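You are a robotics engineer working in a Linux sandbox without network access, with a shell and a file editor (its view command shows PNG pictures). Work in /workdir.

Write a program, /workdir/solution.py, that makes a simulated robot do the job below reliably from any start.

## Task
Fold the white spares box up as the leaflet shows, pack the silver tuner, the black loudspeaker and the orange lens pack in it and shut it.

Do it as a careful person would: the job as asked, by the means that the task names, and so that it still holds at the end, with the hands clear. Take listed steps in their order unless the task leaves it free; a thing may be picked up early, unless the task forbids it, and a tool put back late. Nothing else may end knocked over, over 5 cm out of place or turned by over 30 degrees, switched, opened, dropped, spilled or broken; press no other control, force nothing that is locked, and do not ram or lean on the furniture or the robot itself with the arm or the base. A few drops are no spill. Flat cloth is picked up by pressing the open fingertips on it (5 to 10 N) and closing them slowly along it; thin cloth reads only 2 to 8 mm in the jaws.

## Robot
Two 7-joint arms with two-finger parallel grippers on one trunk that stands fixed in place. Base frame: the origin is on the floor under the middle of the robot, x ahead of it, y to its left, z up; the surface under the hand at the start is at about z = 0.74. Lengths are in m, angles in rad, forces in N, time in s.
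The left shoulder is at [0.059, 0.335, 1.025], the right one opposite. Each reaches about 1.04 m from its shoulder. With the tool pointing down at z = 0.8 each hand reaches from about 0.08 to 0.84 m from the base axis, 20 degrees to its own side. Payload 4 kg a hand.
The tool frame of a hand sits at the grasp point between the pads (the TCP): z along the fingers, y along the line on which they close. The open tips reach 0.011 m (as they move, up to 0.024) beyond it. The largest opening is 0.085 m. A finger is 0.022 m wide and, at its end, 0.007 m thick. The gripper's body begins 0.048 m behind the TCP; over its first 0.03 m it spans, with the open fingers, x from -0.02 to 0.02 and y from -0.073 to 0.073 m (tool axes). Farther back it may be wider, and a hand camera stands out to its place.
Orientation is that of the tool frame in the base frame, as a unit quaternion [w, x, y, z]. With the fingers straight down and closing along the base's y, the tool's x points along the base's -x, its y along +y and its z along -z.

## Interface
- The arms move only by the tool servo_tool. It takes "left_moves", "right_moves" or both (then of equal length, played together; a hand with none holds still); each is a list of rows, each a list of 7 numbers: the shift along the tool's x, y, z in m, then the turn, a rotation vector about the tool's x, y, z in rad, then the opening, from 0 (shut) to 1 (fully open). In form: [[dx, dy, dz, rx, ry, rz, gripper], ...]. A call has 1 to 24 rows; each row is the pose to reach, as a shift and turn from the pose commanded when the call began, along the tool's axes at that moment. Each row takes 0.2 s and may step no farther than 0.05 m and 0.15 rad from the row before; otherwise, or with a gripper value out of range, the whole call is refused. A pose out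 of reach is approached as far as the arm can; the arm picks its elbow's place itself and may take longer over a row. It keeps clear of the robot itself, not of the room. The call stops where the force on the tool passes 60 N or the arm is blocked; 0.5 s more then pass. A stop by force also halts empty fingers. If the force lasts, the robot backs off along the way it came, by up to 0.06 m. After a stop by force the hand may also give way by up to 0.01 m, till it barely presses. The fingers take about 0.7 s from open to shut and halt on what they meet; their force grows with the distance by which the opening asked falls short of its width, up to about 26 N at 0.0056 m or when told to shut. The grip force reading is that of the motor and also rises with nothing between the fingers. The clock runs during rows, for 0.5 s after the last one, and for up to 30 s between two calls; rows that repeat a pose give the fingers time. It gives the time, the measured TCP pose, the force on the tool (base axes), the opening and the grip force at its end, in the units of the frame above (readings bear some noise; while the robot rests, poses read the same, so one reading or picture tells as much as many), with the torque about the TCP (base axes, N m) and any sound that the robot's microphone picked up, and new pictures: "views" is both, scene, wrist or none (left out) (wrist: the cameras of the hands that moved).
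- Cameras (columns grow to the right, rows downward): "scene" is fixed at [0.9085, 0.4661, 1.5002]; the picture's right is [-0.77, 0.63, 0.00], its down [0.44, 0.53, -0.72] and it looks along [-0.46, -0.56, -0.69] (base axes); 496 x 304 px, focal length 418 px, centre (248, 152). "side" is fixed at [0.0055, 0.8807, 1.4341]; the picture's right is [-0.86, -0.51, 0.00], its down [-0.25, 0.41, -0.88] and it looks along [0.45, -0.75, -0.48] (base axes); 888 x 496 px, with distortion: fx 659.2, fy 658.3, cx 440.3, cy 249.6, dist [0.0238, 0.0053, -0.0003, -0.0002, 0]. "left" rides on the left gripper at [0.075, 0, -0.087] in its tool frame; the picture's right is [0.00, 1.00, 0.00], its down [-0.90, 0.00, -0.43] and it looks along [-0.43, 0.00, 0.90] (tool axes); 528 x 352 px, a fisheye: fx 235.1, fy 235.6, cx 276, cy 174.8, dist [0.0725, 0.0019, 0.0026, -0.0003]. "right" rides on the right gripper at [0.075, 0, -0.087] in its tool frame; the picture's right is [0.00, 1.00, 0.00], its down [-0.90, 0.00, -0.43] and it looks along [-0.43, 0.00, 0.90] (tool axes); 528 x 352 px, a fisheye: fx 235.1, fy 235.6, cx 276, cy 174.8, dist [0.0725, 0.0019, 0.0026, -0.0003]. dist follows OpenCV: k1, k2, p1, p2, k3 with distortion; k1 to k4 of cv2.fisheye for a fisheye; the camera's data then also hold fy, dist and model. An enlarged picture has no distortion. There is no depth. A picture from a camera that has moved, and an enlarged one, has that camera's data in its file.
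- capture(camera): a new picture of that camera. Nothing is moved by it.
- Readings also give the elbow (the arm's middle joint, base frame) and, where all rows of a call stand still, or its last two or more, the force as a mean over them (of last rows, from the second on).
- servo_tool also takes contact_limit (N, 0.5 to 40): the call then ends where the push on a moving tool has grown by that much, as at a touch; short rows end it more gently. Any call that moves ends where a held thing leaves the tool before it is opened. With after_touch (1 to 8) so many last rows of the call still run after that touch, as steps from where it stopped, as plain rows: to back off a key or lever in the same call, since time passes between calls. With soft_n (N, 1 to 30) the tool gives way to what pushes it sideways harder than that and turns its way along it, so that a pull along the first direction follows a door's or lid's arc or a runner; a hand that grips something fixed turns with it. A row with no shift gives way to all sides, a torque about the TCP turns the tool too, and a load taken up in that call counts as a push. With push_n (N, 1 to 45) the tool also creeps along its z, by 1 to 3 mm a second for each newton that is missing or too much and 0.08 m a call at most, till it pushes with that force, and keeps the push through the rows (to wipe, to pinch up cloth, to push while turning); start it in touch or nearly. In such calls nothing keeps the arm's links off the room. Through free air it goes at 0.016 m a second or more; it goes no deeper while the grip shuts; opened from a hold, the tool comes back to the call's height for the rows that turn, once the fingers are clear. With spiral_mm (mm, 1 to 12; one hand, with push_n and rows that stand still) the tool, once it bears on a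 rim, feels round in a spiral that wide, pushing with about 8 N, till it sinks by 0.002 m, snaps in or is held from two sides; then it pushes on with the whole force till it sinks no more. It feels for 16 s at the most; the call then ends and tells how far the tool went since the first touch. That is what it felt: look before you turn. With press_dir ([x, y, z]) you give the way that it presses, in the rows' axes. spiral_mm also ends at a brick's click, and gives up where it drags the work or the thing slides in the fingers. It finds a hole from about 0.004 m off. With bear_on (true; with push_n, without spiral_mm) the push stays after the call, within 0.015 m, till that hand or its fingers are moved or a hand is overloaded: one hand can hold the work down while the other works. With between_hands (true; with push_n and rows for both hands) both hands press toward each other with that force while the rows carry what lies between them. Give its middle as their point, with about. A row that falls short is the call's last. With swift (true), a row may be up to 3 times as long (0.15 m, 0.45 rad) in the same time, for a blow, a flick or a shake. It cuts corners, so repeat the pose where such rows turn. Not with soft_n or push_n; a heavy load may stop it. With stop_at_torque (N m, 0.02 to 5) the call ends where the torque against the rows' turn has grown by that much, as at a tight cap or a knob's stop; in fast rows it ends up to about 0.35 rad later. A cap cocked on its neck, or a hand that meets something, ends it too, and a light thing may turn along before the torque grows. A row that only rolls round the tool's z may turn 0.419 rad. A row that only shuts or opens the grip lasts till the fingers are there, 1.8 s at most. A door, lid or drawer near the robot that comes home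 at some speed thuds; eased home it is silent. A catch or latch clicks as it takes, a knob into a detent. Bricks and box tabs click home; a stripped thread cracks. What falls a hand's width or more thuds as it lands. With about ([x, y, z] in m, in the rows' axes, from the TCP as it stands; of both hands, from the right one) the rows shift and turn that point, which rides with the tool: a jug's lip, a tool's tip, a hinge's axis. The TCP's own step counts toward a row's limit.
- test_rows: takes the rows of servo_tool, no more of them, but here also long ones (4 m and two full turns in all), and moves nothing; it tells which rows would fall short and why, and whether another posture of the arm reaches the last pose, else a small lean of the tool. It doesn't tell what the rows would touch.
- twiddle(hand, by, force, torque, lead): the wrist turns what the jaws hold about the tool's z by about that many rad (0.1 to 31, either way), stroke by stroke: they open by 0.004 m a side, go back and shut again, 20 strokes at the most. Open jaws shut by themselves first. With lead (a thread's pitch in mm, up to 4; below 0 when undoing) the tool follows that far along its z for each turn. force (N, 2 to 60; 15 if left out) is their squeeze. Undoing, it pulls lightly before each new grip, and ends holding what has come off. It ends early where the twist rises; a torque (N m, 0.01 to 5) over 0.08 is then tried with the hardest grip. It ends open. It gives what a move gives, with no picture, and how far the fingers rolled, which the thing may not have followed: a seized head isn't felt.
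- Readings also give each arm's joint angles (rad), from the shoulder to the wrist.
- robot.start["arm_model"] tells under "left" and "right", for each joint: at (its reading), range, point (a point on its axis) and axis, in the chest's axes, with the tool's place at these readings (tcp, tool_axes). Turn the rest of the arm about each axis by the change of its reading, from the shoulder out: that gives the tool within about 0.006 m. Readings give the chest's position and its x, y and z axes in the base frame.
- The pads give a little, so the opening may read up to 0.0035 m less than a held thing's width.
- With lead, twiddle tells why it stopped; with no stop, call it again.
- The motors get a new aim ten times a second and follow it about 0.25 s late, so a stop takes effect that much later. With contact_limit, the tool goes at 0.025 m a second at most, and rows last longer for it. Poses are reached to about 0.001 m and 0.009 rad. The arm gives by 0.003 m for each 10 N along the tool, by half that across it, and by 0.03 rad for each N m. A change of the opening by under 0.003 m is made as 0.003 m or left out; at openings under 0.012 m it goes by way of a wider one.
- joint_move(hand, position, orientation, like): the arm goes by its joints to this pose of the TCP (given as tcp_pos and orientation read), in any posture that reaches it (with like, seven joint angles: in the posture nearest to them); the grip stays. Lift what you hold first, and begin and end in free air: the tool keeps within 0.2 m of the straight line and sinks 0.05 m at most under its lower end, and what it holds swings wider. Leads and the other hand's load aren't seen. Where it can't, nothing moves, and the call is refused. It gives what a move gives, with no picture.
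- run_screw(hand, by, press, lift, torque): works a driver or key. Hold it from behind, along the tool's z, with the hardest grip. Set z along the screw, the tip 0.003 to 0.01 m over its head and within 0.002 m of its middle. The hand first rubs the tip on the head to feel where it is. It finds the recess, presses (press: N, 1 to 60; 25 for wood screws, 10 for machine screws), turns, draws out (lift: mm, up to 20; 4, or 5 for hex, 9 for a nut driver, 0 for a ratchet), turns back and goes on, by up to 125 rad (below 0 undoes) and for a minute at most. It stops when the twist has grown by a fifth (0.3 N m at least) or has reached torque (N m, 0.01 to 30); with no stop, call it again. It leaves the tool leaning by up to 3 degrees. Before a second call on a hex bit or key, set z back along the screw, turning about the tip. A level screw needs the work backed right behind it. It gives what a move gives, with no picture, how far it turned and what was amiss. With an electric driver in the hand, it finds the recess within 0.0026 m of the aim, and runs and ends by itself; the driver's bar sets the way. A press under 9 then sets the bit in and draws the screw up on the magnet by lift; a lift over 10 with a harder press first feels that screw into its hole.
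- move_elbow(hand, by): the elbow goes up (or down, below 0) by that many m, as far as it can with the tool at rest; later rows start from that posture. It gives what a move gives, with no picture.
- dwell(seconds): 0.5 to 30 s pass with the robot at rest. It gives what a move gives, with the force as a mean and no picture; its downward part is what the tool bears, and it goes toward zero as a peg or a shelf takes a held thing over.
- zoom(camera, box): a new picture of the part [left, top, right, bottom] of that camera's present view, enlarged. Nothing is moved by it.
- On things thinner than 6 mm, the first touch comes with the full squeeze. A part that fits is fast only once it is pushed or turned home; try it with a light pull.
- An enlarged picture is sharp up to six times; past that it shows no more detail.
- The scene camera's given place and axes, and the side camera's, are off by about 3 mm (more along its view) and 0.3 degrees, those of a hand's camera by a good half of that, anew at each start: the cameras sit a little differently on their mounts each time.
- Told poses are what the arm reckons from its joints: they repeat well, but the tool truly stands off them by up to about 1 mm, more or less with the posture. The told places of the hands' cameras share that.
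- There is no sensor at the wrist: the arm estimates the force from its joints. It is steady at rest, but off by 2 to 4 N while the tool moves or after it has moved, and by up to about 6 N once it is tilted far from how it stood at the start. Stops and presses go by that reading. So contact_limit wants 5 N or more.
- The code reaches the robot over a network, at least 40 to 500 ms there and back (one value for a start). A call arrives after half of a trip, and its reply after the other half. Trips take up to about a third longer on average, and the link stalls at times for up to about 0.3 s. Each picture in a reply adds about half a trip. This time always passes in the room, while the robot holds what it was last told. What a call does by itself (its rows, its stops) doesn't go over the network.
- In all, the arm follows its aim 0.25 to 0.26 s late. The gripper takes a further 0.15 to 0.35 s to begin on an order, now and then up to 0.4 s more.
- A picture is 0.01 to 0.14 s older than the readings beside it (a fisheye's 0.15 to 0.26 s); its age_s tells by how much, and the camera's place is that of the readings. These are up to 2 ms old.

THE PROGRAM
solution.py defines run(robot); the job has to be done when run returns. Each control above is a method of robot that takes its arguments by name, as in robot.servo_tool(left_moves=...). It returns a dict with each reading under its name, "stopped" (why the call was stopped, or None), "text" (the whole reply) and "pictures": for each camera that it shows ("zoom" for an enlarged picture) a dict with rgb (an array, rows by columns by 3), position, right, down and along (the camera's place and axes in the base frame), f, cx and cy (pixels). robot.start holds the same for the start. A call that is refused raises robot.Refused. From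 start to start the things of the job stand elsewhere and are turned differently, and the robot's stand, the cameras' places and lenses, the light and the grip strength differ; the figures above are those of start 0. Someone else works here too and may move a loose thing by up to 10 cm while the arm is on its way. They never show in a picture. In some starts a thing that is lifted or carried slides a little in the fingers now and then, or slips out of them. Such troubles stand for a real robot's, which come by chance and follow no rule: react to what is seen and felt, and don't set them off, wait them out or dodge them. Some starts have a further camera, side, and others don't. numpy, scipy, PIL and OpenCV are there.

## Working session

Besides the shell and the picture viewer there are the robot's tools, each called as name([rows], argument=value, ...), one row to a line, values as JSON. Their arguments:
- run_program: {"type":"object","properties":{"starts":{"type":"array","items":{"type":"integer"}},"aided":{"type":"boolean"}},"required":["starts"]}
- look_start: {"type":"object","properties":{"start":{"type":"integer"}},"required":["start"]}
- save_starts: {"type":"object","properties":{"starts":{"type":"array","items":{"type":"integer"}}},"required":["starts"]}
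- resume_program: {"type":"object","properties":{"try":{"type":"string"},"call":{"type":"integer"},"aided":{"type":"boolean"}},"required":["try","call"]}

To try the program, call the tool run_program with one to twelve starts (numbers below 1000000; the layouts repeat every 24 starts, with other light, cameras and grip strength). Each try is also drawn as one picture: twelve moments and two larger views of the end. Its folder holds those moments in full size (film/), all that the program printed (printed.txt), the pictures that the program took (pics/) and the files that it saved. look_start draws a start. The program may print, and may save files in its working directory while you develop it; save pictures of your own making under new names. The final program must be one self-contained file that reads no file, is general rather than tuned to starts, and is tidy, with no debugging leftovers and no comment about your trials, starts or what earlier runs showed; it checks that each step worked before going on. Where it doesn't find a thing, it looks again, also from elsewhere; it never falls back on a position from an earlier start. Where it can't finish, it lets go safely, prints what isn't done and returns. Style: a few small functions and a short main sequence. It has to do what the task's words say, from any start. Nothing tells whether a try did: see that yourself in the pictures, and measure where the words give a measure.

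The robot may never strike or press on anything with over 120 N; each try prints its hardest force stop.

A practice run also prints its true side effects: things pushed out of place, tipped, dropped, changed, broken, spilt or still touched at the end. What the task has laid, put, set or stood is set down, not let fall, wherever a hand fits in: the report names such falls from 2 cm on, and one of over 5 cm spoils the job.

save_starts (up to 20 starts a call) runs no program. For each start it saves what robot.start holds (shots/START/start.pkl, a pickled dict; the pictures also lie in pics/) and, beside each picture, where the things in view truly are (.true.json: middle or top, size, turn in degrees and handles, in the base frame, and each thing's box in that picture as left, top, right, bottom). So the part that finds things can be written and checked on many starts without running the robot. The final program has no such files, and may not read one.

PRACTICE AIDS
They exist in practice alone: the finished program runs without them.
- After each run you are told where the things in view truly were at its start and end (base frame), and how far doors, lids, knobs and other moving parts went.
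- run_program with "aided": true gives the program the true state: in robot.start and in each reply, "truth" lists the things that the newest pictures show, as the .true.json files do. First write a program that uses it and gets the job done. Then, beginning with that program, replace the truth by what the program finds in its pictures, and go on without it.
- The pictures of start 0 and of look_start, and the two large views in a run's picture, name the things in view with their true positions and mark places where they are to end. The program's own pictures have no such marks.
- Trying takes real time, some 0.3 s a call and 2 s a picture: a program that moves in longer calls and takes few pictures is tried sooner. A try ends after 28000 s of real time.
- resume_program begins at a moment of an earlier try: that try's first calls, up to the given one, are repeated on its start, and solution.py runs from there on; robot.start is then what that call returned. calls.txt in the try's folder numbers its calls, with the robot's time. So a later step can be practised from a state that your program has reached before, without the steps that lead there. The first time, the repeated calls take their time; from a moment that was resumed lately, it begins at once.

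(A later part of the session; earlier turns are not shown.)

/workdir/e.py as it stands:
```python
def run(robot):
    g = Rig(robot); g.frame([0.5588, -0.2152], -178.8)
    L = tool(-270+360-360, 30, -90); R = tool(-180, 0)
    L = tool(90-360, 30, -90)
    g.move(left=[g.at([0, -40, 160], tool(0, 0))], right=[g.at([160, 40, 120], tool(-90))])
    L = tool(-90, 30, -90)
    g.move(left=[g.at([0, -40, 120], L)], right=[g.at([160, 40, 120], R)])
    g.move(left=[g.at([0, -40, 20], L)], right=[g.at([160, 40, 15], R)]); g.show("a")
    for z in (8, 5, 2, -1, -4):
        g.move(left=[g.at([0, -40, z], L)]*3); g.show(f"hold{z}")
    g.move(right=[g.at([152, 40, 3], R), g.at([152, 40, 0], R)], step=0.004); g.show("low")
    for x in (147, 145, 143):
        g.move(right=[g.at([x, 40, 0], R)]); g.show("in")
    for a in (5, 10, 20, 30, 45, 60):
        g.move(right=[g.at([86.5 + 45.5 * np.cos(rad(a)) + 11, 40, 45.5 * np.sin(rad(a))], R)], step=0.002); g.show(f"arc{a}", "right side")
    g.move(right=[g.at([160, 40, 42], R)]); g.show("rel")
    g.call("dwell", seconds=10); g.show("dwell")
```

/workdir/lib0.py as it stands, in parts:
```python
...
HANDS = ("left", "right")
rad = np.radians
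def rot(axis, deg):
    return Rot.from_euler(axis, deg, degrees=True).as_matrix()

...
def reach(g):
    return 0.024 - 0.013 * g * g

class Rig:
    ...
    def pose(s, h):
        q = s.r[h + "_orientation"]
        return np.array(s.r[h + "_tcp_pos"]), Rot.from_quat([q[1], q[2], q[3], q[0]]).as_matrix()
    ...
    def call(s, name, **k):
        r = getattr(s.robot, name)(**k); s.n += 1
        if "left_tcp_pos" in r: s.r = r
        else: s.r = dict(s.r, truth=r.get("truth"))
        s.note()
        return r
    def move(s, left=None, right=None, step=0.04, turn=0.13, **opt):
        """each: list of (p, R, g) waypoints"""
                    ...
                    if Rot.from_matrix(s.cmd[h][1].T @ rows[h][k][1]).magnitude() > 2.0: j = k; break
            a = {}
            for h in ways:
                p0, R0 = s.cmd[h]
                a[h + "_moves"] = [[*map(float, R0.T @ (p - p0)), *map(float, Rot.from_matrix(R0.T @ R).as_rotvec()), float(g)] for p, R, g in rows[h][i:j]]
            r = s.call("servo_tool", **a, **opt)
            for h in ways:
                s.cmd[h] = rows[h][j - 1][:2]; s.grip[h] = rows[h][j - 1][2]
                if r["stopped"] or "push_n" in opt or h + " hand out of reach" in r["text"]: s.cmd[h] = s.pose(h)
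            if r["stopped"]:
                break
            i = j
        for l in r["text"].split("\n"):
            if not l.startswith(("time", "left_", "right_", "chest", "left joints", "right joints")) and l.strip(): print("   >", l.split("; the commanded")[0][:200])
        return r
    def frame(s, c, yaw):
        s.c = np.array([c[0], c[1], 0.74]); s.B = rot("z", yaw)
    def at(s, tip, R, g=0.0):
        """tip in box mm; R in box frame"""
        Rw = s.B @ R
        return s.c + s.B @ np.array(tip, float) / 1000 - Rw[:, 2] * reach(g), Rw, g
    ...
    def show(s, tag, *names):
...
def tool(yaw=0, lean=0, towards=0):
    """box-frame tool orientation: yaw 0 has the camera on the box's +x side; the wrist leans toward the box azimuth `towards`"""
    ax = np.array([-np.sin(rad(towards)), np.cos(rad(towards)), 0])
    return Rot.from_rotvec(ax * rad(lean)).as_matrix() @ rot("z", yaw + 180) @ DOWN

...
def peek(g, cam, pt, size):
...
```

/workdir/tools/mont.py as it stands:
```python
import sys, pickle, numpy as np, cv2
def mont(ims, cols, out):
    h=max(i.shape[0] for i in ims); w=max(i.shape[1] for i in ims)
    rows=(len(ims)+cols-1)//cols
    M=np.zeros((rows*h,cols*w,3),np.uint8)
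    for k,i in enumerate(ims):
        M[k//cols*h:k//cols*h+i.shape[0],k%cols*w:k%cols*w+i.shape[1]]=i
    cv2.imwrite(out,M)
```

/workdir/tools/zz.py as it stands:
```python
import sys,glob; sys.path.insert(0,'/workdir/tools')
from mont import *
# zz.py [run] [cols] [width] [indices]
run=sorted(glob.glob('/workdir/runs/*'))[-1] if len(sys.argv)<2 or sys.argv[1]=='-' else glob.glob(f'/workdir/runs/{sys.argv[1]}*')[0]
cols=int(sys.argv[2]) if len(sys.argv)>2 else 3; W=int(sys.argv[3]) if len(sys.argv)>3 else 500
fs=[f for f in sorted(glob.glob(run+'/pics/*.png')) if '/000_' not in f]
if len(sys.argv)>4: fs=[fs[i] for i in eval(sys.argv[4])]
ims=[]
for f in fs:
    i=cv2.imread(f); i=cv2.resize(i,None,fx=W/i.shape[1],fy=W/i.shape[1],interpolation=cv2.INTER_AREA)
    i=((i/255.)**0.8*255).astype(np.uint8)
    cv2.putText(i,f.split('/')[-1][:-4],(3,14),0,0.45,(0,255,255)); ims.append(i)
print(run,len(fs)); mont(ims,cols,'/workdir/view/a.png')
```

run_program(starts=[0], aided=true)

```text
start 0: the program ran to its end; ended at 35 s after 20 calls; force stops 0; side effects: none; picture: runs/009_start0/film.png
truly, at the start (base frame, m): white spares box middle [0.559, -0.215, 0.741], turned -179.0 degrees; silver tuner middle [0.513, 0.183, 0.748], turned 106.0 degrees; white spares box inside top [0.559, -0.217, 0.743], turned -179.0 degrees; black loudspeaker middle [0.691, 0.078, 0.749], turned -34.0 degrees; orange lens pack middle [0.531, 0.071, 0.75], turned 28.0 degrees; white spares box right back ear middle [0.45, -0.323, 0.741], turned to 0.0 degrees (shut 90.0, open 0.0); white spares box right side middle [0.448, -0.217, 0.741], turned to 0.0 degrees (shut 90.0, open 0.0); white spares box back wall middle [0.561, -0.321, 0.741], turned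 to -0.0 degrees (shut 90.0, open 0.0); white spares box right lid wing middle [0.462, -0.428, 0.741], turned to 0.0 degrees (shut 90.0, open 0.0); black panel frame middle [0.516, 0.365, 0.744], turned -90.0 degrees; white spares box lid middle [0.563, -0.422, 0.741], turned to 0.0 degrees (shut 90.0, open 0.0); white spares box right front ear middle [0.446, -0.11, 0.741], turned to -0.0 degrees (shut 90.0, open 0.0); white spares box front wall middle [0.557, -0.109, 0.741], turned to -0.0 degrees (shut 90.0, open 0.0); white spares box left back ear middle [0.672, -0.319, 0.741], turned to 0.0 degrees (shut 90.0, open 0.0); white spares box left side middle [0.67, -0.213, 0.741], turned to 0.0 degrees (shut 90.0, open 0.0); small diffuser middle [0.696, 0.355, 0.761], turned -90.0 degrees
truly, at the end (base frame, m): white spares box middle [0.559, -0.215, 0.741], turned -179.0 degrees; silver tuner middle [0.513, 0.183, 0.748], turned 106.0 degrees; white spares box inside top [0.559, -0.217, 0.743], turned -179.0 degrees; black loudspeaker middle [0.691, 0.078, 0.749], turned -34.0 degrees; orange lens pack middle [0.531, 0.071, 0.75], turned 28.0 degrees; white spares box front wall middle [0.557, -0.109, 0.741], turned to -0.0 degrees (shut 90.0, open 0.0); white spares box wall top middle [0.556, -0.081, 0.741], turned to -0.0 degrees (shut 90.0, open 0.0); white spares box right side middle [0.448, -0.217, 0.741], turned to 0.0 degrees (shut 90.0, open 0.0); white spares box right back ear middle [0.45, -0.323, 0.741], turned to 0.0 degrees (shut 90.0, open 0.0); white spares box inner wall middle [0.556, -0.054, 0.741], turned to 0.0 degrees (shut 90.0, open 0.0); white spares box left front ear middle [0.668, -0.105, 0.741], turned to -0.0 degrees (shut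 90.0, open 0.0); white spares box left side middle [0.67, -0.213, 0.741], turned to 0.0 degrees (shut 90.0, open 0.0); white spares box right front ear middle [0.446, -0.11, 0.741], turned to -0.0 degrees (shut 90.0, open 0.0); white spares box back wall middle [0.561, -0.321, 0.741], turned to -0.0 degrees (shut 90.0, open 0.0); white spares box right lid wing middle [0.462, -0.428, 0.741], turned to 0.0 degrees (shut 90.0, open 0.0); white spares box left back ear middle [0.672, -0.319, 0.741], turned to 0.0 degrees (shut 90.0, open 0.0)
truly, parts that move: white spares box right back ear turns from 90 (shut) to 0 (open) degrees: 0 at the start, 0 to 0 on the way, 0 at the end; white spares box right side turns from 90 (shut) to 0 (open) degrees: 0 at the start, 0 to 0 on the way, 0 at the end; white spares box back wall turns from 90 (shut) to 0 (open) degrees: -0 at the start, -0 to -0 on the way, -0 at the end; white spares box right lid wing turns from 90 (shut) to 0 (open) degrees: 0 at the start, 0 to 0 on the way, 0 at the end; white spares box lid turns from 90 (shut) to 0 (open) degrees: 0 at the start, 0 to 0 on the way, 0 at the end; white spares box right front ear turns from 90 (shut) to 0 (open) degrees: -0 at the start, -0 to -0 on the way, -0 at the end; white spares box front wall turns from 90 (shut) to 0 (open) degrees: -0 at the start, -0 to -0 on the way, -0 at the end; white spares box left back ear turns from 90 (shut) to 0 (open) degrees: 0 at the start, 0 to 0 on the way, 0 at the end
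nd (1 is at the shoulder); short by 0.036 m and 0.087 rad)
[4] 8s hold8: L[-2.7, -41.7, 120.0] F[-1, 0, -1] R[160.2, 39.2, 84.8] F[-3, 1, 2] box[0, 0, 1] y-179 t0 
   > left hand out of reach, approached as far as the arm can: row 1 (row 1: joint 7 at its end (1 is at the shoulder); short by 0.036 m and 0.087 rad)
[5] 9s hold5: L[-3.6, -42.6, 117.7] F[-1, 0, -1] R[160.1, 39.2, 84.9] F[-3, 1, 2] box[0, 0, 1] y-179 t0 
   > left hand out of reach, approached as far as the arm can: row 1 (row 1: joint 7 at its end (1 is at the shoulder); short by 0.036 m and 0.087 rad)
[6] 10s hold2: L[-4.2, -42.9, 114.7] F[-1, 1, -1] R[160.1, 39.2, 84.8] F[-3, 1, 2] box[0, 0, 1] y-179 t0 
   > left hand out of reach, approached as far as the arm can: row 1 (row 1: joint 7 at its end (1 is at the shoulder); short by 0.036 m and 0.087 rad)
[7] 11s hold-1: L[-3.9, -44.5, 111.8] F[0, 1, 0] R[160.1, 39.2, 84.8] F[-3, 1, 2] box[0, 0, 1] y-179 t0 
   > left hand out of reach, approached as far as the arm can: row 1 (row 1: joint 7 at its end (1 is at the shoulder); short by 0.029 m and 0.087 rad)
[8] 12s hold-4: L[-3.9, -45.9, 101.7] F[-1, 1, -2] R[160.1, 39.1, 84.8] F[-3, 1, 2] box[0, 0, 1] y-179 t0 
[9] 13s low: L[-4.1, -46.0, 102.0] F[-1, 1, -2] R[151.6, 38.3, 70.4] F[0, 0, -1] box[0, 0, 1] y-179 t0 
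[10] 14s in: L[-4.1, -45.9, 101.9] F[-1, 1, -2] R[147.0, 38.1, 70.4] F[0, 0, 0] box[0, 0, 1] y-179 t0 
[11] 15s in: L[-4.0, -45.9, 101.9] F[-1, 1, -2] R[145.0, 37.9, 70.4] F[0, -1, 0] box[0, 0, 1] y-179 t0 
[12] 16s in: L[-4.0, -45.9, 101.9] F[-1, 1, -2] R[143.1, 37.7, 70.1] F[-2, -1, 0] box[0, 0, 1] y-179 t0 
[13] 16s arc5: L[-4.1, -46.0, 101.9] F[-1, 1, -2] R[143.2, 37.8, 73.8] F[-1, 1, 0] box[0, 0, 1] y-179 t0 RS=0 
[14] 18s arc10: L[-4.1, -46.0, 101.9] F[-1, 1, -2] R[142.5, 37.4, 77.6] F[-2, 1, -1] box[0, 0, 1] y-179 t0 RS=0 
[15] 19s arc20: L[-4.1, -45.9, 101.9] F[-1, 1, -2] R[140.3, 36.9, 85.5] F[0, 0, 0] box[0, 0, 1] y-179 t0 RS=0 
[16] 20s arc30: L[-4.1, -45.9, 101.9] F[-1, 1, -2] R[136.1, 36.8, 93.4] F[1, 1, -1] box[0, 0, 1] y-179 t0 RS=0 
[17] 22s arc45: L[-4.1, -46.0, 101.9] F[-1, 1, -2] R[129.2, 36.2, 102.4] F[-1, 0, -1] box[0, 0, 1] y-179 t0 RS=0 
[18] 24s arc60: L[-4.1, -46.0, 101.9] F[-1, 1, -2] R[120.2, 34.4, 109.8] F[-1, 0, -1] box[0, 0, 1] y-179 t0 RS=0 
[19] 24s rel: L[-4.4, -46.0, 101.6] F[-1, 0, -2] R[160.3, 40.1, 111.6] F[-4, 1, 0] box[0, 0, 1] y-179 t0 
[20] 35s dwell: L[-4.5, -46.0, 101.6] F[-2, 0, -2] R[160.1, 40.0, 111.6] F[-4, 1, 0] box[0, 0, 1] y-179 t0
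```

```bash
cd /workdir
sed -i 's/or h + " hand out of reach" in r\["text"\]: s.cmd/or "out of reach" in r["text"]: s.cmd/; s/            if r\["stopped"\]:$/            if r["stopped"] or "out of reach" in r["text"]:/' lib0.py; sed -i 's/L = tool(-90, 30, -90)/L = tool(90, 35, -90)/; s/g.at(\[0, -40, 160\], tool(0, 0))/g.at([0, -100, 160], tool(45, 0))/' e.py; cat lib0.py e.py > solution.py
```

```text
(no output)
```

run_program(starts=[0], aided=true)

```text
start 0: the program ran to its end; ended at 37 s after 20 calls; force stops 0; side effects: sb box is still touched; picture: runs/010_start0/film.png
truly, at the start (base frame, m): white spares box middle [0.559, -0.215, 0.741], turned -179.0 degrees; silver tuner middle [0.513, 0.183, 0.748], turned 106.0 degrees; white spares box inside top [0.559, -0.217, 0.743], turned -179.0 degrees; black loudspeaker middle [0.691, 0.078, 0.749], turned -34.0 degrees; orange lens pack middle [0.531, 0.071, 0.75], turned 28.0 degrees; white spares box right back ear middle [0.45, -0.323, 0.741], turned to 0.0 degrees (shut 90.0, open 0.0); white spares box right side middle [0.448, -0.217, 0.741], turned to 0.0 degrees (shut 90.0, open 0.0); white spares box back wall middle [0.561, -0.321, 0.741], turned to -0.0 degrees (shut 90.0, open 0.0); white spares box right lid wing middle [0.462, -0.428, 0.741], turned to 0.0 degrees (shut 90.0, open 0.0); black panel frame middle [0.516, 0.365, 0.744], turned -90.0 degrees; white spares box lid middle [0.563, -0.422, 0.741], turned to 0.0 degrees (shut 90.0, open 0.0); white spares box right front ear middle [0.446, -0.11, 0.741], turned to -0.0 degrees (shut 90.0, open 0.0); white spares box front wall middle [0.557, -0.109, 0.741], turned to -0.0 degrees (shut 90.0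, open 0.0); white spares box left back ear middle [0.672, -0.319, 0.741], turned to 0.0 degrees (shut 90.0, open 0.0); white spares box left side middle [0.67, -0.213, 0.741], turned to 0.0 degrees (shut 90.0, open 0.0); small diffuser middle [0.696, 0.355, 0.761], turned -90.0 degrees
truly, at the end (base frame, m): white spares box middle [0.561, -0.217, 0.741], turned -178.0 degrees; silver tuner middle [0.513, 0.183, 0.748], turned 106.0 degrees; white spares box inside top [0.561, -0.218, 0.743], turned -178.0 degrees; black loudspeaker middle [0.691, 0.078, 0.749], turned -34.0 degrees; orange lens pack middle [0.531, 0.071, 0.75], turned 28.0 degrees; white spares box front wall middle [0.558, -0.11, 0.741], turned to 0.0 degrees (shut 90.0, open 0.0); white spares box wall top middle [0.558, -0.083, 0.742], turned to -0.0 degrees (shut 90.0, open 0.0); white spares box right side middle [0.45, -0.22, 0.742], turned to 0.7 degrees (shut 90.0, open 0.0); white spares box right back ear middle [0.453, -0.325, 0.742], turned to 0.0 degrees (shut 90.0, open 0.0); white spares box inner wall middle [0.557, -0.055, 0.742], turned to -0.0 degrees (shut 90.0, open 0.0); white spares box left front ear middle [0.669, -0.106, 0.742], turned to 0.0 degrees (shut 90.0, open 0.0); white spares box right front ear middle [0.447, -0.112, 0.742], turned to 0.0 degrees (shut 90.0, open 0.0); white spares box left side middle [0.672, -0.214, 0.741], turned to 0.0 degrees (shut 90.0, open 0.0); white spares box back wall middle [0.564, -0.323, 0.741], turned to 0.0 degrees (shut 90.0, open 0.0); white spares box right lid wing middle [0.466, -0.43, 0.742], turned to 0.0 degrees (shut 90.0, open 0.0); white spares box left back ear middle [0.675, -0.319, 0.742], turned to 0.0 degrees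 (shut 90.0, open 0.0)
truly, parts that move: white spares box right back ear turns from 90 (shut) to 0 (open) degrees: 0 at the start, 0 to 0 on the way, 0 at the end; white spares box right side turns from 90 (shut) to 0 (open) degrees: 0 at the start, 0 to 3 on the way, 0.7 at the end; white spares box back wall turns from 90 (shut) to 0 (open) degrees: -0 at the start, -0 to -0 on the way, 0 at the end; white spares box right lid wing turns from 90 (shut) to 0 (open) degrees: 0 at the start, 0 to 0 on the way, 0 at the end; white spares box lid turns from 90 (shut) to 0 (open) degrees: 0 at the start, 0 to 0 on the way, 0 at the end; white spares box right front ear turns from 90 (shut) to 0 (open) degrees: -0 at the start, -0 to -0 on the way, 0 at the end; white spares box front wall turns from 90 (shut) to 0 (open) degrees: -0 at the start, -0 to -0 on the way, 0 at the end; white spares box left back ear turns from 90 (shut) to 0 (open) degrees: 0 at the start, 0 to 0 on the way, 0 at the end
[3] 8s a: L[-0.4, -39.3, 20.9] F[-2, 0, -1] R[160.1, 39.5, 15.4] F[-2, 1, 0] box[0, 0, 1] y-179 t0 
[4] 9s hold8: L[-0.1, -39.8, 9.5] F[-2, -1, 1] R[159.9, 39.5, 15.3] F[-3, 0, 0] box[0, 0, 1] y-179 t0 
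[5] 10s hold5: L[-0.1, -39.8, 9.3] F[-1, -2, 5] R[160.0, 39.5, 15.3] F[-3, 0, 0] box[0, 0, 1] y-179 t0 
[6] 11s hold2: L[-0.2, -39.7, 9.2] F[1, -3, 9] R[160.1, 39.4, 15.4] F[-3, 0, 0] box[0, 0, 1] y-179 t0 
[7] 12s hold-1: L[-0.4, -39.4, 9.1] F[2, -5, 13] R[160.1, 39.4, 15.5] F[-3, 0, 0] box[0, 0, 1] y-179 t0 
[8] 14s hold-4: L[-0.8, -39.0, 8.7] F[2, -5, 17] R[160.2, 39.4, 15.5] F[-3, 0, 0] box[0, 1, 1] y-179 t0 
[9] 15s low: L[-0.8, -38.9, 8.7] F[2, -5, 17] R[151.9, 39.2, 0.2] F[-1, 0, 1] box[0, 1, 1] y-179 t0 
[10] 16s in: L[-0.8, -38.9, 8.7] F[2, -5, 17] R[147.1, 39.4, 0.7] F[-1, 0, 0] box[-1, 1, 1] y-179 t0 
[11] 17s in: L[-1.0, -39.0, 8.7] F[2, -5, 17] R[146.0, 39.8, 0.3] F[1, -1, 1] box[-1, 1, 1] y-179 t0 
[12] 17s in: L[-1.4, -38.8, 8.7] F[1, -4, 16] R[145.2, 39.9, 0.0] F[2, 0, 0] box[-1, 1, 1] y-179 t0 
[13] 18s arc5: L[-1.4, -38.4, 8.8] F[0, -4, 16] R[144.7, 39.6, 3.3] F[1, 1, -3] box[-2, 1, 1] y-179 t0 RS=3 
[14] 19s arc10: L[-1.7, -38.1, 8.8] F[0, -3, 16] R[142.0, 39.2, 8.0] F[0, 1, 0] box[-2, 1, 1] y-178 t0 RS=1 
[15] 21s arc20: L[-1.7, -38.1, 8.8] F[0, -3, 16] R[140.6, 39.5, 16.1] F[-1, 1, -1] box[-2, 1, 1] y-178 t0 RS=1 
[16] 22s arc30: L[-1.7, -38.1, 8.8] F[0, -3, 16] R[137.0, 39.3, 23.0] F[-2, 0, -1] box[-2, 1, 1] y-178 t0 RS=1 
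[17] 24s arc45: L[-1.8, -38.0, 8.8] F[0, -3, 16] R[129.8, 39.7, 32.5] F[-2, 0, -1] box[-2, 2, 1] y-178 t0 RS=1 
[18] 26s arc60: L[-1.8, -38.0, 8.8] F[0, -3, 16] R[120.5, 39.2, 39.4] F[-1, 0, 0] box[-2, 2, 1] y-178 t0 RS=1 
[19] 26s rel: L[-1.8, -38.0, 8.8] F[0, -3, 16] R[160.5, 39.8, 42.5] F[-2, 0, 1] box[-2, 2, 1] y-178 t0 
[20] 37s dwell: L[-1.9, -37.9, 8.8] F[0, -3, 16] R[160.1, 39.7, 42.4] F[-2, 0, 0] box[-2, 2, 1] y-178 t0
```

```bash
cd /workdir
cat > e.py <<'E'
def run(robot):
    g = Rig(robot); g.frame([0.5588, -0.2152], -178.8)
    R = tool(-180, 0)
    g.move(left=[g.at([0, -100, 160], tool(45, 0))], right=[g.at([160, 40, 120], tool(-90))])
    L = tool(90, 35, -90)
    g.move(left=[g.at([0, -10, 120], L), g.at([0, -10, 20], L), g.at([0, -10, 10], L), g.at([0, -10, -12], L)], right=[g.at([160, 10, 120], R), g.at([160, 10, 15], R), g.at([152, 10, 3], R), g.at([152, 10, 0], R)]); g.show("a")
    r = 49.2 - 11
    g.move(right=[g.at([86.5 + r + 11, 10, 0], R)]*2); g.show("in")
    for a in (5, 10, 20, 30, 45, 60, 75, 90):
        g.move(right=[g.at([86.5 + r * np.cos(rad(a)) + 11, 10, 46 * np.sin(rad(a))], R)], step=0.005); g.show(f"arc{a}", "right side")
    peek(g, "scene", [100, 0, 20], 300)
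    g.move(right=[g.at([160, 10, 42], R)]); g.show("rel")
    g.call("dwell", seconds=10); g.show("dwell")
E
cat lib0.py e.py > solution.py
```

```text
(no output)
```

run_program(starts=[0], aided=true)

```text
start 0: the program ran to its end; ended at 28 s after 14 calls; force stops 0; side effects: sb box is still touched; picture: runs/011_start0/film.png
truly, at the start (base frame, m): white spares box middle [0.559, -0.215, 0.741], turned -179.0 degrees; silver tuner middle [0.513, 0.183, 0.748], turned 106.0 degrees; white spares box inside top [0.559, -0.217, 0.743], turned -179.0 degrees; black loudspeaker middle [0.691, 0.078, 0.749], turned -34.0 degrees; orange lens pack middle [0.531, 0.071, 0.75], turned 28.0 degrees; white spares box right back ear middle [0.45, -0.323, 0.741], turned to 0.0 degrees (shut 90.0, open 0.0); white spares box right side middle [0.448, -0.217, 0.741], turned to 0.0 degrees (shut 90.0, open 0.0); white spares box back wall middle [0.561, -0.321, 0.741], turned to -0.0 degrees (shut 90.0, open 0.0); white spares box right lid wing middle [0.462, -0.428, 0.741], turned to 0.0 degrees (shut 90.0, open 0.0); black panel frame middle [0.516, 0.365, 0.744], turned -90.0 degrees; white spares box lid middle [0.563, -0.422, 0.741], turned to 0.0 degrees (shut 90.0, open 0.0); white spares box right front ear middle [0.446, -0.11, 0.741], turned to -0.0 degrees (shut 90.0, open 0.0); white spares box front wall middle [0.557, -0.109, 0.741], turned to -0.0 degrees (shut 90.0, open 0.0); white spares box left back ear middle [0.672, -0.319, 0.741], turned to 0.0 degrees (shut 90.0, open 0.0); white spares box left side middle [0.67, -0.213, 0.741], turned to 0.0 degrees (shut 90.0, open 0.0); small diffuser middle [0.696, 0.355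, 0.761], turned -90.0 degrees
truly, at the end (base frame, m): white spares box middle [0.565, -0.218, 0.741], turned -179.0 degrees; silver tuner middle [0.513, 0.183, 0.748], turned 106.0 degrees; white spares box inside top [0.565, -0.219, 0.743], turned -179.0 degrees; black loudspeaker middle [0.691, 0.078, 0.749], turned -34.0 degrees; orange lens pack middle [0.531, 0.071, 0.75], turned 28.0 degrees; white spares box right side middle [0.454, -0.22, 0.741], turned to 0.0 degrees (shut 90.0, open 0.0); white spares box front wall middle [0.562, -0.111, 0.742], turned to 0.1 degrees (shut 90.0, open 0.0); white spares box wall top middle [0.562, -0.084, 0.742], turned to -0.0 degrees (shut 90.0, open 0.0); white spares box left side middle [0.676, -0.215, 0.742], turned to 0.1 degrees (shut 90.0, open 0.0); white spares box right back ear middle [0.456, -0.326, 0.742], turned to 0.2 degrees (shut 90.0, open 0.0); white spares box back wall middle [0.567, -0.324, 0.741], turned to 0.0 degrees (shut 90.0, open 0.0); white spares box inner wall middle [0.561, -0.056, 0.742], turned to -0.0 degrees (shut 90.0, open 0.0); white spares box left front ear middle [0.673, -0.108, 0.742], turned to 0.0 degrees (shut 90.0, open 0.0); white spares box right front ear middle [0.451, -0.113, 0.742], turned to 0.2 degrees (shut 90.0, open 0.0); white spares box left back ear middle [0.678, -0.321, 0.742], turned to 0.1 degrees (shut 90.0, open 0.0); white spares box right lid wing middle [0.469, -0.431, 0.742], turned to 0.0 degrees (shut 90.0, open 0.0)
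truly, parts that move: white spares box right back ear turns from 90 (shut) to 0 (open) degrees: 0 at the start, 0 to 0.2 on the way, 0.2 at the end; white spares box right side turns from 90 (shut) to 0 (open) degrees: 0 at the start, 0 to 6.8 on the way, 0 at the end; white spares box back wall turns from 90 (shut) to 0 (open) degrees: -0 at the start, -0 to -0 on the way, 0 at the end; white spares box right lid wing turns from 90 (shut) to 0 (open) degrees: 0 at the start, 0 to 0 on the way, 0 at the end; white spares box lid turns from 90 (shut) to 0 (open) degrees: 0 at the start, 0 to 0 on the way, 0 at the end; white spares box right front ear turns from 90 (shut) to 0 (open) degrees: -0 at the start, -0 to 0.2 on the way, 0.2 at the end; white spares box front wall turns from 90 (shut) to 0 (open) degrees: -0 at the start, -0 to 0.1 on the way, 0.1 at the end; white spares box left back ear turns from 90 (shut) to 0 (open) degrees: 0 at the start, 0 to 0.1 on the way, 0.1 at the end
[2] 7s a: L[-2.1, -8.2, 8.7] F[4, -6, 22] R[151.6, 9.2, -0.2] F[-3, 0, 0] box[-2, 2, 1] y-179 t0 
[3] 8s in: L[-5.3, -7.1, 8.7] F[1, -3, 21] R[141.3, 10.2, 0.6] F[5, 0, 2] box[-5, 2, 1] y-179 t0 
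[4] 9s arc5: L[-5.7, -7.1, 8.7] F[1, -3, 21] R[140.8, 10.3, 2.1] F[5, 0, 0] box[-5, 3, 1] y-179 t0 RS=2 
[5] 10s arc10: L[-5.9, -7.0, 8.7] F[0, -3, 21] R[140.3, 10.6, 6.5] F[5, -1, -2] box[-6, 3, 1] y-179 t0 RS=7 
[6] 11s arc20: L[-6.0, -6.9, 8.7] F[0, -3, 21] R[133.3, 9.2, 15.7] F[0, 2, -1] box[-6, 3, 1] y-179 t0 RS=0 
[7] 12s arc30: L[-6.0, -6.9, 8.7] F[0, -3, 21] R[130.6, 9.6, 23.1] F[-1, -1, -1] box[-6, 3, 1] y-179 t0 RS=0 
[8] 13s arc45: L[-6.0, -6.9, 8.7] F[0, -3, 21] R[124.1, 9.7, 32.7] F[-1, -1, -1] box[-6, 3, 1] y-179 t0 RS=0 
[9] 14s arc60: L[-6.0, -6.9, 8.7] F[0, -2, 21] R[116.7, 10.0, 40.4] F[-1, 1, 1] box[-6, 3, 1] y-179 t0 RS=0 
[10] 15s arc75: L[-6.0, -6.9, 8.7] F[0, -3, 21] R[107.5, 9.5, 45.2] F[-1, 0, -2] box[-6, 3, 1] y-179 t0 RS=0 
[11] 17s arc90: L[-6.0, -6.9, 8.7] F[0, -3, 21] R[97.9, 9.5, 46.7] F[0, 0, 0] box[-6, 3, 1] y-179 t0 RS=0 
[13] 18s rel: L[-6.0, -6.9, 8.7] F[0, -3, 21] R[160.2, 10.2, 42.9] F[-3, 0, 0] box[-6, 3, 1] y-179 t0 
[14] 28s dwell: L[-5.9, -6.8, 8.7] F[0, -3, 21] R[160.0, 10.1, 42.7] F[-3, 0, 0] box[-6, 3, 1] y-179 t0
```

```bash
cd /workdir; cat >> lib0.py <<'E'

PIV = {"box": (0, 0), "right side": (86.5, 0), "left side": (-86.5, 0), "front wall": (0, -81.5), "back wall": (0, 81.5)}
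def reframe(g):
    A, Bq = [], []
    for n, p in PIV.items():
        if n in g.fresh:
            A.append(np.array(p) / 1000); Bq.append(g.T[n].get("pivot", g.T[n]["centre"])[:2])
    A, Bq = np.array(A), np.array(Bq)
    a, b = A - A.mean(0), Bq - Bq.mean(0)
    yaw = np.arctan2((a[:, 0] * b[:, 1] - a[:, 1] * b[:, 0]).sum(), (a * b).sum()) if len(A) > 2 else rad(g.T["box"]["yaw"])
    R = rot("z", np.degrees(yaw))[:2, :2]
    g.frame(Bq.mean(0) - R @ A.mean(0), np.degrees(yaw))

def put(g, pt, R, grip, off):
    """pose that has the tool point `off` (mm from the middle of the tips) at box point pt"""
    return g.at(np.array(pt, float) - R @ np.array(off, float), R, grip)
E
cat > e.py <<'E'
def run(robot):
    g = Rig(robot); g.frame([0.5588, -0.2152], -178.8)
    g.move(left=[g.at([0, -100, 160], tool(45, 0))], right=[g.at([160, 40, 120], tool(-90))])
    L = tool(90, 40, -90)
    g.move(left=[g.at([0, -40, 120], L), g.at([0, -40, 20], L), g.at([0, -37, 10], L), g.at([0, -45, -16], L)]); g.show("hold")
    for name, yaw, grip, off, lean0, follow, over in (("inner", -90, 0.6, (0, -25.5, 0), 4, 0.5, 14), ("side", -180, 0, (11, 0, 0), 4, 0.5, 14)):
        reframe(g)
        R = tool(yaw, lean0, 180)
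        o = np.array(off, float)
        if name == "inner" and (R @ o)[0] < 0: o = -o
        g.move(right=[put(g, [150, 50, 60], R, grip, o), put(g, [145, 50, 10], R, grip, o), put(g, [142, 50, -0.5], R, grip, o)]); g.show(name)
        r = 49.2 - over
        g.move(right=[put(g, [86.5 + r, 50, -0.5], R, grip, o)] * 2, step=0.007); g.show("in")
        for a in (5, 10, 15, 20, 30, 45):
            R = tool(yaw, lean0 + follow * a, 180)
            g.move(right=[put(g, [86.5 + r * np.cos(rad(a)), 50, -0.5 + 49 * np.sin(rad(a))], R, grip, o)], step=0.005); g.show(f"arc{a}", "right side")
            if g.T["right side"]["now"] < a / 4 and a > 5: break
        else:
            break
        g.move(right=[put(g, [150, 50, 60], R, grip, o)])
    g.move(right=[put(g, [150, 50, 80], R, grip, o)]); g.show("rel")
    g.call("dwell", seconds=10); g.show("dwell")
E
cat lib0.py e.py > solution.py
```

```text
(no output)
```

run_program(starts=[0], aided=true)

```text
start 0: the program ran to its end; ended at 32 s after 14 calls; force stops 0; side effects: sb box is still touched; picture: runs/012_start0/film.png
truly, at the start (base frame, m): white spares box middle [0.559, -0.215, 0.741], turned -179.0 degrees; silver tuner middle [0.513, 0.183, 0.748], turned 106.0 degrees; white spares box inside top [0.559, -0.217, 0.743], turned -179.0 degrees; black loudspeaker middle [0.691, 0.078, 0.749], turned -34.0 degrees; orange lens pack middle [0.531, 0.071, 0.75], turned 28.0 degrees; white spares box right back ear middle [0.45, -0.323, 0.741], turned to 0.0 degrees (shut 90.0, open 0.0); white spares box right side middle [0.448, -0.217, 0.741], turned to 0.0 degrees (shut 90.0, open 0.0); white spares box back wall middle [0.561, -0.321, 0.741], turned to -0.0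 degrees (shut 90.0, open 0.0); white spares box right lid wing middle [0.462, -0.428, 0.741], turned to 0.0 degrees (shut 90.0, open 0.0); black panel frame middle [0.516, 0.365, 0.744], turned -90.0 degrees; white spares box lid middle [0.563, -0.422, 0.741], turned to 0.0 degrees (shut 90.0, open 0.0); white spares box right front ear middle [0.446, -0.11, 0.741], turned to -0.0 degrees (shut 90.0, open 0.0); white spares box front wall middle [0.557, -0.109, 0.741], turned to -0.0 degrees (shut 90.0, open 0.0); white spares box left back ear middle [0.672, -0.319, 0.741], turned to 0.0 degrees (shut 90.0, open 0.0); white spares box left side middle [0.67, -0.213, 0.741], turned to 0.0 degrees (shut 90.0, open 0.0); small diffuser middle [0.696, 0.355, 0.761], turned -90.0 degrees
truly, at the end (base frame, m): white spares box middle [0.571, -0.213, 0.741], turned -175.0 degrees; silver tuner middle [0.513, 0.183, 0.748], turned 106.0 degrees; white spares box inside top [0.571, -0.214, 0.743], turned -175.0 degrees; black loudspeaker middle [0.691, 0.078, 0.749], turned -34.0 degrees; orange lens pack middle [0.531, 0.071, 0.75], turned 28.0 degrees; white spares box front wall middle [0.562, -0.107, 0.742], turned to 0.0 degrees (shut 90.0, open 0.0); white spares box wall top middle [0.56, -0.079, 0.742], turned to -0.0 degrees (shut 90.0, open 0.0); white spares box inner wall middle [0.558, -0.052, 0.742], turned to -0.0 degrees (shut 90.0, open 0.0); white spares box right side middle [0.46, -0.222, 0.742], turned to 1.2 degrees (shut 90.0, open 0.0); white spares box right front ear middle [0.452, -0.114, 0.742], turned to 0.1 degrees (shut 90.0, open 0.0); white spares box left side middle [0.682, -0.204, 0.742], turned to 0.0 degrees (shut 90.0, open 0.0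); white spares box left front ear middle [0.673, -0.097, 0.742], turned to 0.0 degrees (shut 90.0, open 0.0); white spares box right back ear middle [0.469, -0.327, 0.742], turned to 0.3 degrees (shut 90.0, open 0.0); white spares box back wall middle [0.579, -0.319, 0.741], turned to 0.0 degrees (shut 90.0, open 0.0); white spares box left back ear middle [0.69, -0.309, 0.742], turned to 0.0 degrees (shut 90.0, open 0.0); white spares box right lid wing middle [0.487, -0.431, 0.742], turned to 0.0 degrees (shut 90.0, open 0.0)
truly, parts that move: white spares box right back ear turns from 90 (shut) to 0 (open) degrees: 0 at the start, 0 to 0.3 on the way, 0.3 at the end; white spares box right side turns from 90 (shut) to 0 (open) degrees: 0 at the start, 0 to 1.2 on the way, 1.2 at the end; white spares box back wall turns from 90 (shut) to 0 (open) degrees: -0 at the start, -0 to 0.1 on the way, 0 at the end; white spares box right lid wing turns from 90 (shut) to 0 (open) degrees: 0 at the start, 0 to 0 on the way, 0 at the end; white spares box lid turns from 90 (shut) to 0 (open) degrees: 0 at the start, -0.1 to 0 on the way, -0 at the end; white spares box right front ear turns from 90 (shut) to 0 (open) degrees: -0 at the start, -0 to 0.1 on the way, 0.1 at the end; white spares box front wall turns from 90 (shut) to 0 (open) degrees: -0 at the start, -0 to -0 on the way, 0 at the end; white spares box left back ear turns from 90 (shut) to 0 (open) degrees: 0 at the start, 0 to 0 on the way, 0 at the end
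[2] 6s hold: L[-0.2, -38.0, 9.6] F[5, 0, 30] R[159.8, 39.8, 120.7] F[-2, 0, 0] box[0, 0, 1] y-179 t0 
[3] 8s inner: L[0.3, -38.2, 9.7] F[5, 0, 30] R[113.2, 50.1, 2.0] F[-6, 2, 10] box[0, 0, 1] y-179 t0 
[4] 10s in: L[-0.4, -38.3, 9.5] F[4, 1, 29] R[99.3, 49.2, 2.1] F[7, -1, 14] box[-1, 0, 1] y-179 t0 
   > stopped in row 1 (right hand): the held thing left the tool
[5] 11s arc5: L[-1.2, -38.1, 10.5] F[-1, 0, 1] R[95.8, 49.8, 2.0] F[1, -1, 2] box[-1, 1, 1] y-179 t0 RS=0 
[6] 12s arc10: L[-1.5, -37.9, 10.4] F[-1, 0, 0] R[96.4, 49.9, 4.6] F[0, -1, 1] box[-2, 1, 1] y-179 t0 RS=0 
[8] 17s side: L[-0.1, -38.1, 10.3] F[-2, 1, 1] R[153.7, 49.8, 0.7] F[0, -1, 4] box[0, 0, 1] y-179 t0 
[9] 18s in: L[-1.2, -39.0, 9.9] F[-3, 0, 1] R[135.6, 50.4, 0.6] F[3, 1, 4] box[-9, -3, 1] y-176 t0 
[10] 19s arc5: L[-1.0, -38.7, 10.0] F[-3, 1, 1] R[133.5, 49.9, 3.8] F[2, 2, -1] box[-10, -3, 1] y-176 t0 RS=1 
[11] 20s arc10: L[-0.1, -38.6, 10.2] F[-3, 1, 1] R[131.8, 49.5, 9.6] F[-1, 0, -1] box[-10, -3, 1] y-175 t0 RS=1 
[13] 21s rel: L[0.3, -38.7, 10.1] F[-3, 0, 1] R[160.6, 49.4, 81.6] F[-2, 0, 0] box[-10, -3, 1] y-175 t0 
[14] 32s dwell: L[0.3, -38.6, 10.1] F[-3, 0, 1] R[160.8, 49.3, 81.1] F[-2, 0, 0] box[-10, -3, 1] y-175 t0
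```

```bash
cd /workdir
python3 - <<'E'
s=open('lib0.py').read()
s=s.replace("return 0.024 - 0.013 * g * g","return np.sqrt(0.05715**2 - (0.0425 * g - 0.0049)**2) - 0.0326")
s=s.replace("""            if r["stopped"] or "out of reach" in r["text"]:
""","""            if r["stopped"] or "out of reach" in r["text"]:
                for h in HANDS: s.cmd[h] = s.pose(h)
""")
open('lib0.py','w').write(s)
E
cat > e.py <<'E'
def run(robot):
    g = Rig(robot); g.frame([0.5588, -0.2152], -178.8)
    g.move(left=[g.at([0, -100, 160], tool(45, 0))], right=[g.at([160, 40, 120], tool(-90))])
    L = tool(90, 40, -90)
    for name, yaw, grip, off, lean0, follow, over in (("side", -180, 0, (11, 0, 0), 4, 0.5, 14), ("inner", -90, 1.0, (0, -42.5, 0), -3, 0.5, 14), ("back", -90, 0, (0, 6.8, 0), 0, 0.5, 14)):
        reframe(g)
        g.move(left=[g.at([0, -40, 20], L), g.at([0, -37, 10], L), g.at([0, -45, -16], L)]); g.show("hold")
        R = tool(yaw, lean0, 180)
        o = np.array(off, float)
        if ((R @ o)[0] < 0) == (name == "inner"): o = -o
        g.move(right=[put(g, [150, 50, 60], R, grip, o), put(g, [145, 50, 10], R, grip, o), put(g, [142, 50, -0.5], R, grip, o)]); g.show(name)
        r = 49.2 - over
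        g.move(right=[put(g, [86.5 + r, 50, -0.5], R, grip, o)] * 2, step=0.007); g.show("in")
        for a in (5, 10, 15, 20, 30, 45):
            R = tool(yaw, lean0 + follow * a, 180)
            g.move(right=[put(g, [86.5 + r * np.cos(rad(a)), 50, -0.5 + 49 * np.sin(rad(a))], R, grip, o)], step=0.005); g.show(f"arc{a}", "right side")
            if g.T["right side"]["now"] < a / 4 and a > 5: break
        else:
            break
        g.move(right=[put(g, [150, 50, 60], R, grip, o)])
    g.move(right=[put(g, [150, 50, 80], R, grip, o)]); g.show("rel")
    g.call("dwell", seconds=10); g.show("dwell")
E
cat lib0.py e.py > solution.py
```

```text
(no output)
```

run_program(starts=[0], aided=true)

```text
start 0: the program ran to its end; ended at 44 s after 25 calls; force stops 0; side effects: sb box is still touched; picture: runs/013_start0/film.png
truly, at the start (base frame, m): white spares box middle [0.559, -0.215, 0.741], turned -179.0 degrees; silver tuner middle [0.513, 0.183, 0.748], turned 106.0 degrees; white spares box inside top [0.559, -0.217, 0.743], turned -179.0 degrees; black loudspeaker middle [0.691, 0.078, 0.749], turned -34.0 degrees; orange lens pack middle [0.531, 0.071, 0.75], turned 28.0 degrees; white spares box right back ear middle [0.45, -0.323, 0.741], turned to 0.0 degrees (shut 90.0, open 0.0); white spares box right side middle [0.448, -0.217, 0.741], turned to 0.0 degrees (shut 90.0, open 0.0); white spares box back wall middle [0.561, -0.321, 0.741], turned to -0.0 degrees (shut 90.0, open 0.0); white spares box right lid wing middle [0.462, -0.428, 0.741], turned to 0.0 degrees (shut 90.0, open 0.0); black panel frame middle [0.516, 0.365, 0.744], turned -90.0 degrees; white spares box lid middle [0.563, -0.422, 0.741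], turned to 0.0 degrees (shut 90.0, open 0.0); white spares box right front ear middle [0.446, -0.11, 0.741], turned to -0.0 degrees (shut 90.0, open 0.0); white spares box front wall middle [0.557, -0.109, 0.741], turned to -0.0 degrees (shut 90.0, open 0.0); white spares box left back ear middle [0.672, -0.319, 0.741], turned to 0.0 degrees (shut 90.0, open 0.0); white spares box left side middle [0.67, -0.213, 0.741], turned to 0.0 degrees (shut 90.0, open 0.0); small diffuser middle [0.696, 0.355, 0.761], turned -90.0 degrees
truly, at the end (base frame, m): white spares box middle [0.573, -0.207, 0.741], turned -175.0 degrees; silver tuner middle [0.513, 0.183, 0.748], turned 106.0 degrees; white spares box inside top [0.573, -0.209, 0.743], turned -175.0 degrees; black loudspeaker middle [0.691, 0.078, 0.749], turned -34.0 degrees; orange lens pack middle [0.531, 0.071, 0.75], turned 28.0 degrees; white spares box front wall middle [0.564, -0.101, 0.742], turned to 0.1 degrees (shut 90.0, open 0.0); white spares box wall top middle [0.561, -0.074, 0.742], turned to -0.0 degrees (shut 90.0, open 0.0); white spares box inner wall middle [0.559, -0.046, 0.742], turned to -0.0 degrees (shut 90.0, open 0.0); white spares box right back ear middle [0.472, -0.322, 0.742], turned to 0.3 degrees (shut 90.0, open 0.0); white spares box right side middle [0.462, -0.217, 0.741], turned to 0.0 degrees (shut 90.0, open 0.0); white spares box left side middle [0.684, -0.197, 0.742], turned to 0.2 degrees (shut 90.0, open 0.0); white spares box left front ear middle [0.674, -0.09, 0.742], turned to 0.1 degrees (shut 90.0, open 0.0); white spares box right front ear middle [0.453, -0.11, 0.742], turned to 0.1 degrees (shut 90.0, open 0.0); white spares box back wall middle [0.583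, -0.313, 0.741], turned to 0.0 degrees (shut 90.0, open 0.0); white spares box left back ear middle [0.693, -0.303, 0.742], turned to 0.0 degrees (shut 90.0, open 0.0); white spares box right lid wing middle [0.491, -0.426, 0.742], turned to 0.0 degrees (shut 90.0, open 0.0)
truly, parts that move: white spares box right back ear turns from 90 (shut) to 0 (open) degrees: 0 at the start, 0 to 0.3 on the way, 0.3 at the end; white spares box right side turns from 90 (shut) to 0 (open) degrees: 0 at the start, 0 to 15.7 on the way, 0 at the end; white spares box back wall turns from 90 (shut) to 0 (open) degrees: -0 at the start, -0 to 0.1 on the way, 0 at the end; white spares box right lid wing turns from 90 (shut) to 0 (open) degrees: 0 at the start, 0 to 0.1 on the way, 0 at the end; white spares box lid turns from 90 (shut) to 0 (open) degrees: 0 at the start, -0.2 to 0 on the way, -0 at the end; white spares box right front ear turns from 90 (shut) to 0 (open) degrees: -0 at the start, -0 to 0.1 on the way, 0.1 at the end; white spares box front wall turns from 90 (shut) to 0 (open) degrees: -0 at the start, -0 to 0.2 on the way, 0.1 at the end; white spares box left back ear turns from 90 (shut) to 0 (open) degrees: 0 at the start, 0 to 0.1 on the way, 0 at the end
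[2] 6s hold: L[0.3, -37.3, 9.4] F[5, 0, 29] R[160.3, 39.0, 120.5] F[-1, 0, 0] box[0, 0, 1] y-179 t0 
[3] 10s side: L[0.2, -37.3, 9.5] F[4, 0, 29] R[153.2, 49.5, 0.3] F[0, -1, 2] box[0, 0, 1] y-179 t0 
[4] 11s in: L[-4.5, -38.3, 9.1] F[3, 1, 29] R[139.1, 51.4, 0.5] F[9, 2, 4] box[-6, -1, 1] y-177 t0 
[5] 12s arc5: L[-4.8, -38.3, 9.1] F[3, 1, 29] R[138.3, 51.1, 4.1] F[6, 1, -1] box[-7, -1, 1] y-177 t0 RS=3 
[6] 12s arc10: L[-5.1, -38.5, 9.4] F[3, 1, 29] R[137.3, 51.3, 8.3] F[5, 0, -3] box[-7, -1, 1] y-177 t0 RS=8 
[7] 13s arc15: L[-5.3, -38.5, 9.4] F[3, 1, 29] R[131.0, 49.8, 14.9] F[0, 1, 0] box[-7, -1, 1] y-177 t0 RS=0 
[9] 16s hold: L[0.9, -37.5, 9.3] F[7, -1, 32] R[169.2, 46.6, 62.1] F[-2, -1, -2] box[0, -3, 1] y-177 t0 
[10] 20s inner: L[0.6, -37.5, 9.4] F[7, 0, 31] R[99.7, 49.6, 2.6] F[1, -1, 4] box[0, -3, 1] y-177 t0 
[11] 21s in: L[-4.0, -38.5, 9.3] F[2, 0, 31] R[86.2, 51.6, 2.0] F[12, 2, 7] box[-5, -3, 1] y-176 t0 
[12] 22s arc5: L[-5.4, -39.4, 9.3] F[0, 0, 30] R[83.9, 51.6, 3.0] F[8, 3, 2] box[-7, -3, 1] y-175 t0 RS=3 
[13] 23s arc10: L[-5.6, -39.4, 9.3] F[0, 0, 30] R[83.3, 51.6, 4.9] F[9, 2, 1] box[-8, -3, 1] y-175 t0 RS=7 
[14] 24s arc15: L[-5.9, -39.4, 9.3] F[0, 0, 30] R[82.6, 51.8, 6.9] F[7, 3, -2] box[-8, -3, 1] y-175 t0 RS=12 
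[15] 24s arc20: L[-5.8, -39.5, 9.4] F[0, 0, 30] R[81.6, 51.8, 9.0] F[5, 1, -1] box[-8, -3, 1] y-175 t0 RS=16 
[16] 25s arc30: L[-5.8, -39.4, 9.4] F[0, 0, 30] R[74.9, 49.3, 15.3] F[-1, -2, -1] box[-8, -3, 1] y-175 t0 RS=0 
[18] 27s hold: L[0.5, -37.2, 9.1] F[6, 0, 31] R[117.7, 49.9, 50.5] F[-2, -1, -1] box[1, -3, 1] y-175 t0 
[19] 29s back: L[0.5, -37.2, 9.1] F[6, 0, 31] R[148.5, 50.0, -0.5] F[-1, 0, 2] box[1, -3, 1] y-175 t0 
[20] 30s in: L[0.4, -37.2, 9.1] F[5, 0, 31] R[129.2, 49.6, 2.3] F[4, 0, 7] box[1, -3, 1] y-175 t0 
[21] 31s arc5: L[0.4, -37.2, 9.1] F[6, 0, 31] R[127.3, 50.5, 4.1] F[-1, -2, 0] box[1, -3, 1] y-175 t0 RS=0 
[22] 32s arc10: L[0.4, -37.2, 9.1] F[5, 0, 31] R[127.3, 50.3, 8.3] F[-3, -1, 0] box[1, -3, 1] y-175 t0 RS=0 
[24] 34s rel: L[0.3, -37.2, 9.1] F[5, 0, 31] R[156.4, 49.9, 80.8] F[-3, -1, 0] box[1, -3, 1] y-175 t0 
[25] 44s dwell: L[0.1, -37.0, 9.2] F[5, 0, 31] R[156.6, 50.0, 80.5] F[-3, -1, 0] box[1, -3, 1] y-175 t0
```

```bash
cd /workdir
cat > e.py <<'E'
def run(robot):
    g = Rig(robot); g.frame([0.5588, -0.2152], -178.8)
    def both(x, z, lean=0, sp=0, **k):
        L = Rot.from_euler("x", sp, degrees=True).as_matrix() @ tool(180, lean, 180); R = Rot.from_euler("x", -sp, degrees=True).as_matrix() @ tool(0, lean, 0)
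        return put(g, [-x, 0, z], L, 0, (-11, 0, 0)), put(g, [x, 0, z], R, 0, (-11, 0, 0))
    def go(*ws, **k):
        g.move(left=[w[0] for w in ws], right=[w[1] for w in ws], **k)
    g.move(left=[g.at([-100, -200, 200], tool(90, 0))], right=[g.at([160, 40, 120], tool(0))])
    go(both(145, 100), both(145, 10), both(143, -0.5)); g.show("low")
    over = 15
    go(both(135.7 - over, -0.5), both(135.7 - over, -0.5), step=0.006); g.show("in")
    for a, o in ((5, 15), (10, 15), (20, 13), (30, 10), (45, 6), (60, 3)):
        go(both(86.5 + 49.2 * np.cos(rad(a)) - o, -0.5 + 49 * np.sin(rad(min(a, 35)))), step=0.005); g.show(f"arc{a}", "right side")
    peek(g, "scene", [0, 0, 20], 500)
    go(both(140, 28)); g.show("rel")
    go(both(140, 10)); go(both(95, 25), both(88, 35), step=0.01); g.show("90")
    go(both(140, 25)); g.show("rel")
    g.call("dwell", seconds=10); g.show("dwell")
    go(both(88, 35, 0, 15), both(70, 40, 20, 15), step=0.01); g.show("over")
    go(both(125, 35, 0, 15)); g.show("rel")
    go(both(88, 35, 0, 15), both(70, 40, 20, 15), both(60, 30, 25, 15), step=0.01); g.show("over")
    peek(g, "scene", [0, 0, 20], 500)
    go(both(88, 45, 10, 15), both(125, 45, 0, 15)); g.show("rel")
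    g.call("dwell", seconds=20); g.show("dwell")
E
cat lib0.py e.py > solution.py
```

```text
(no output)
```

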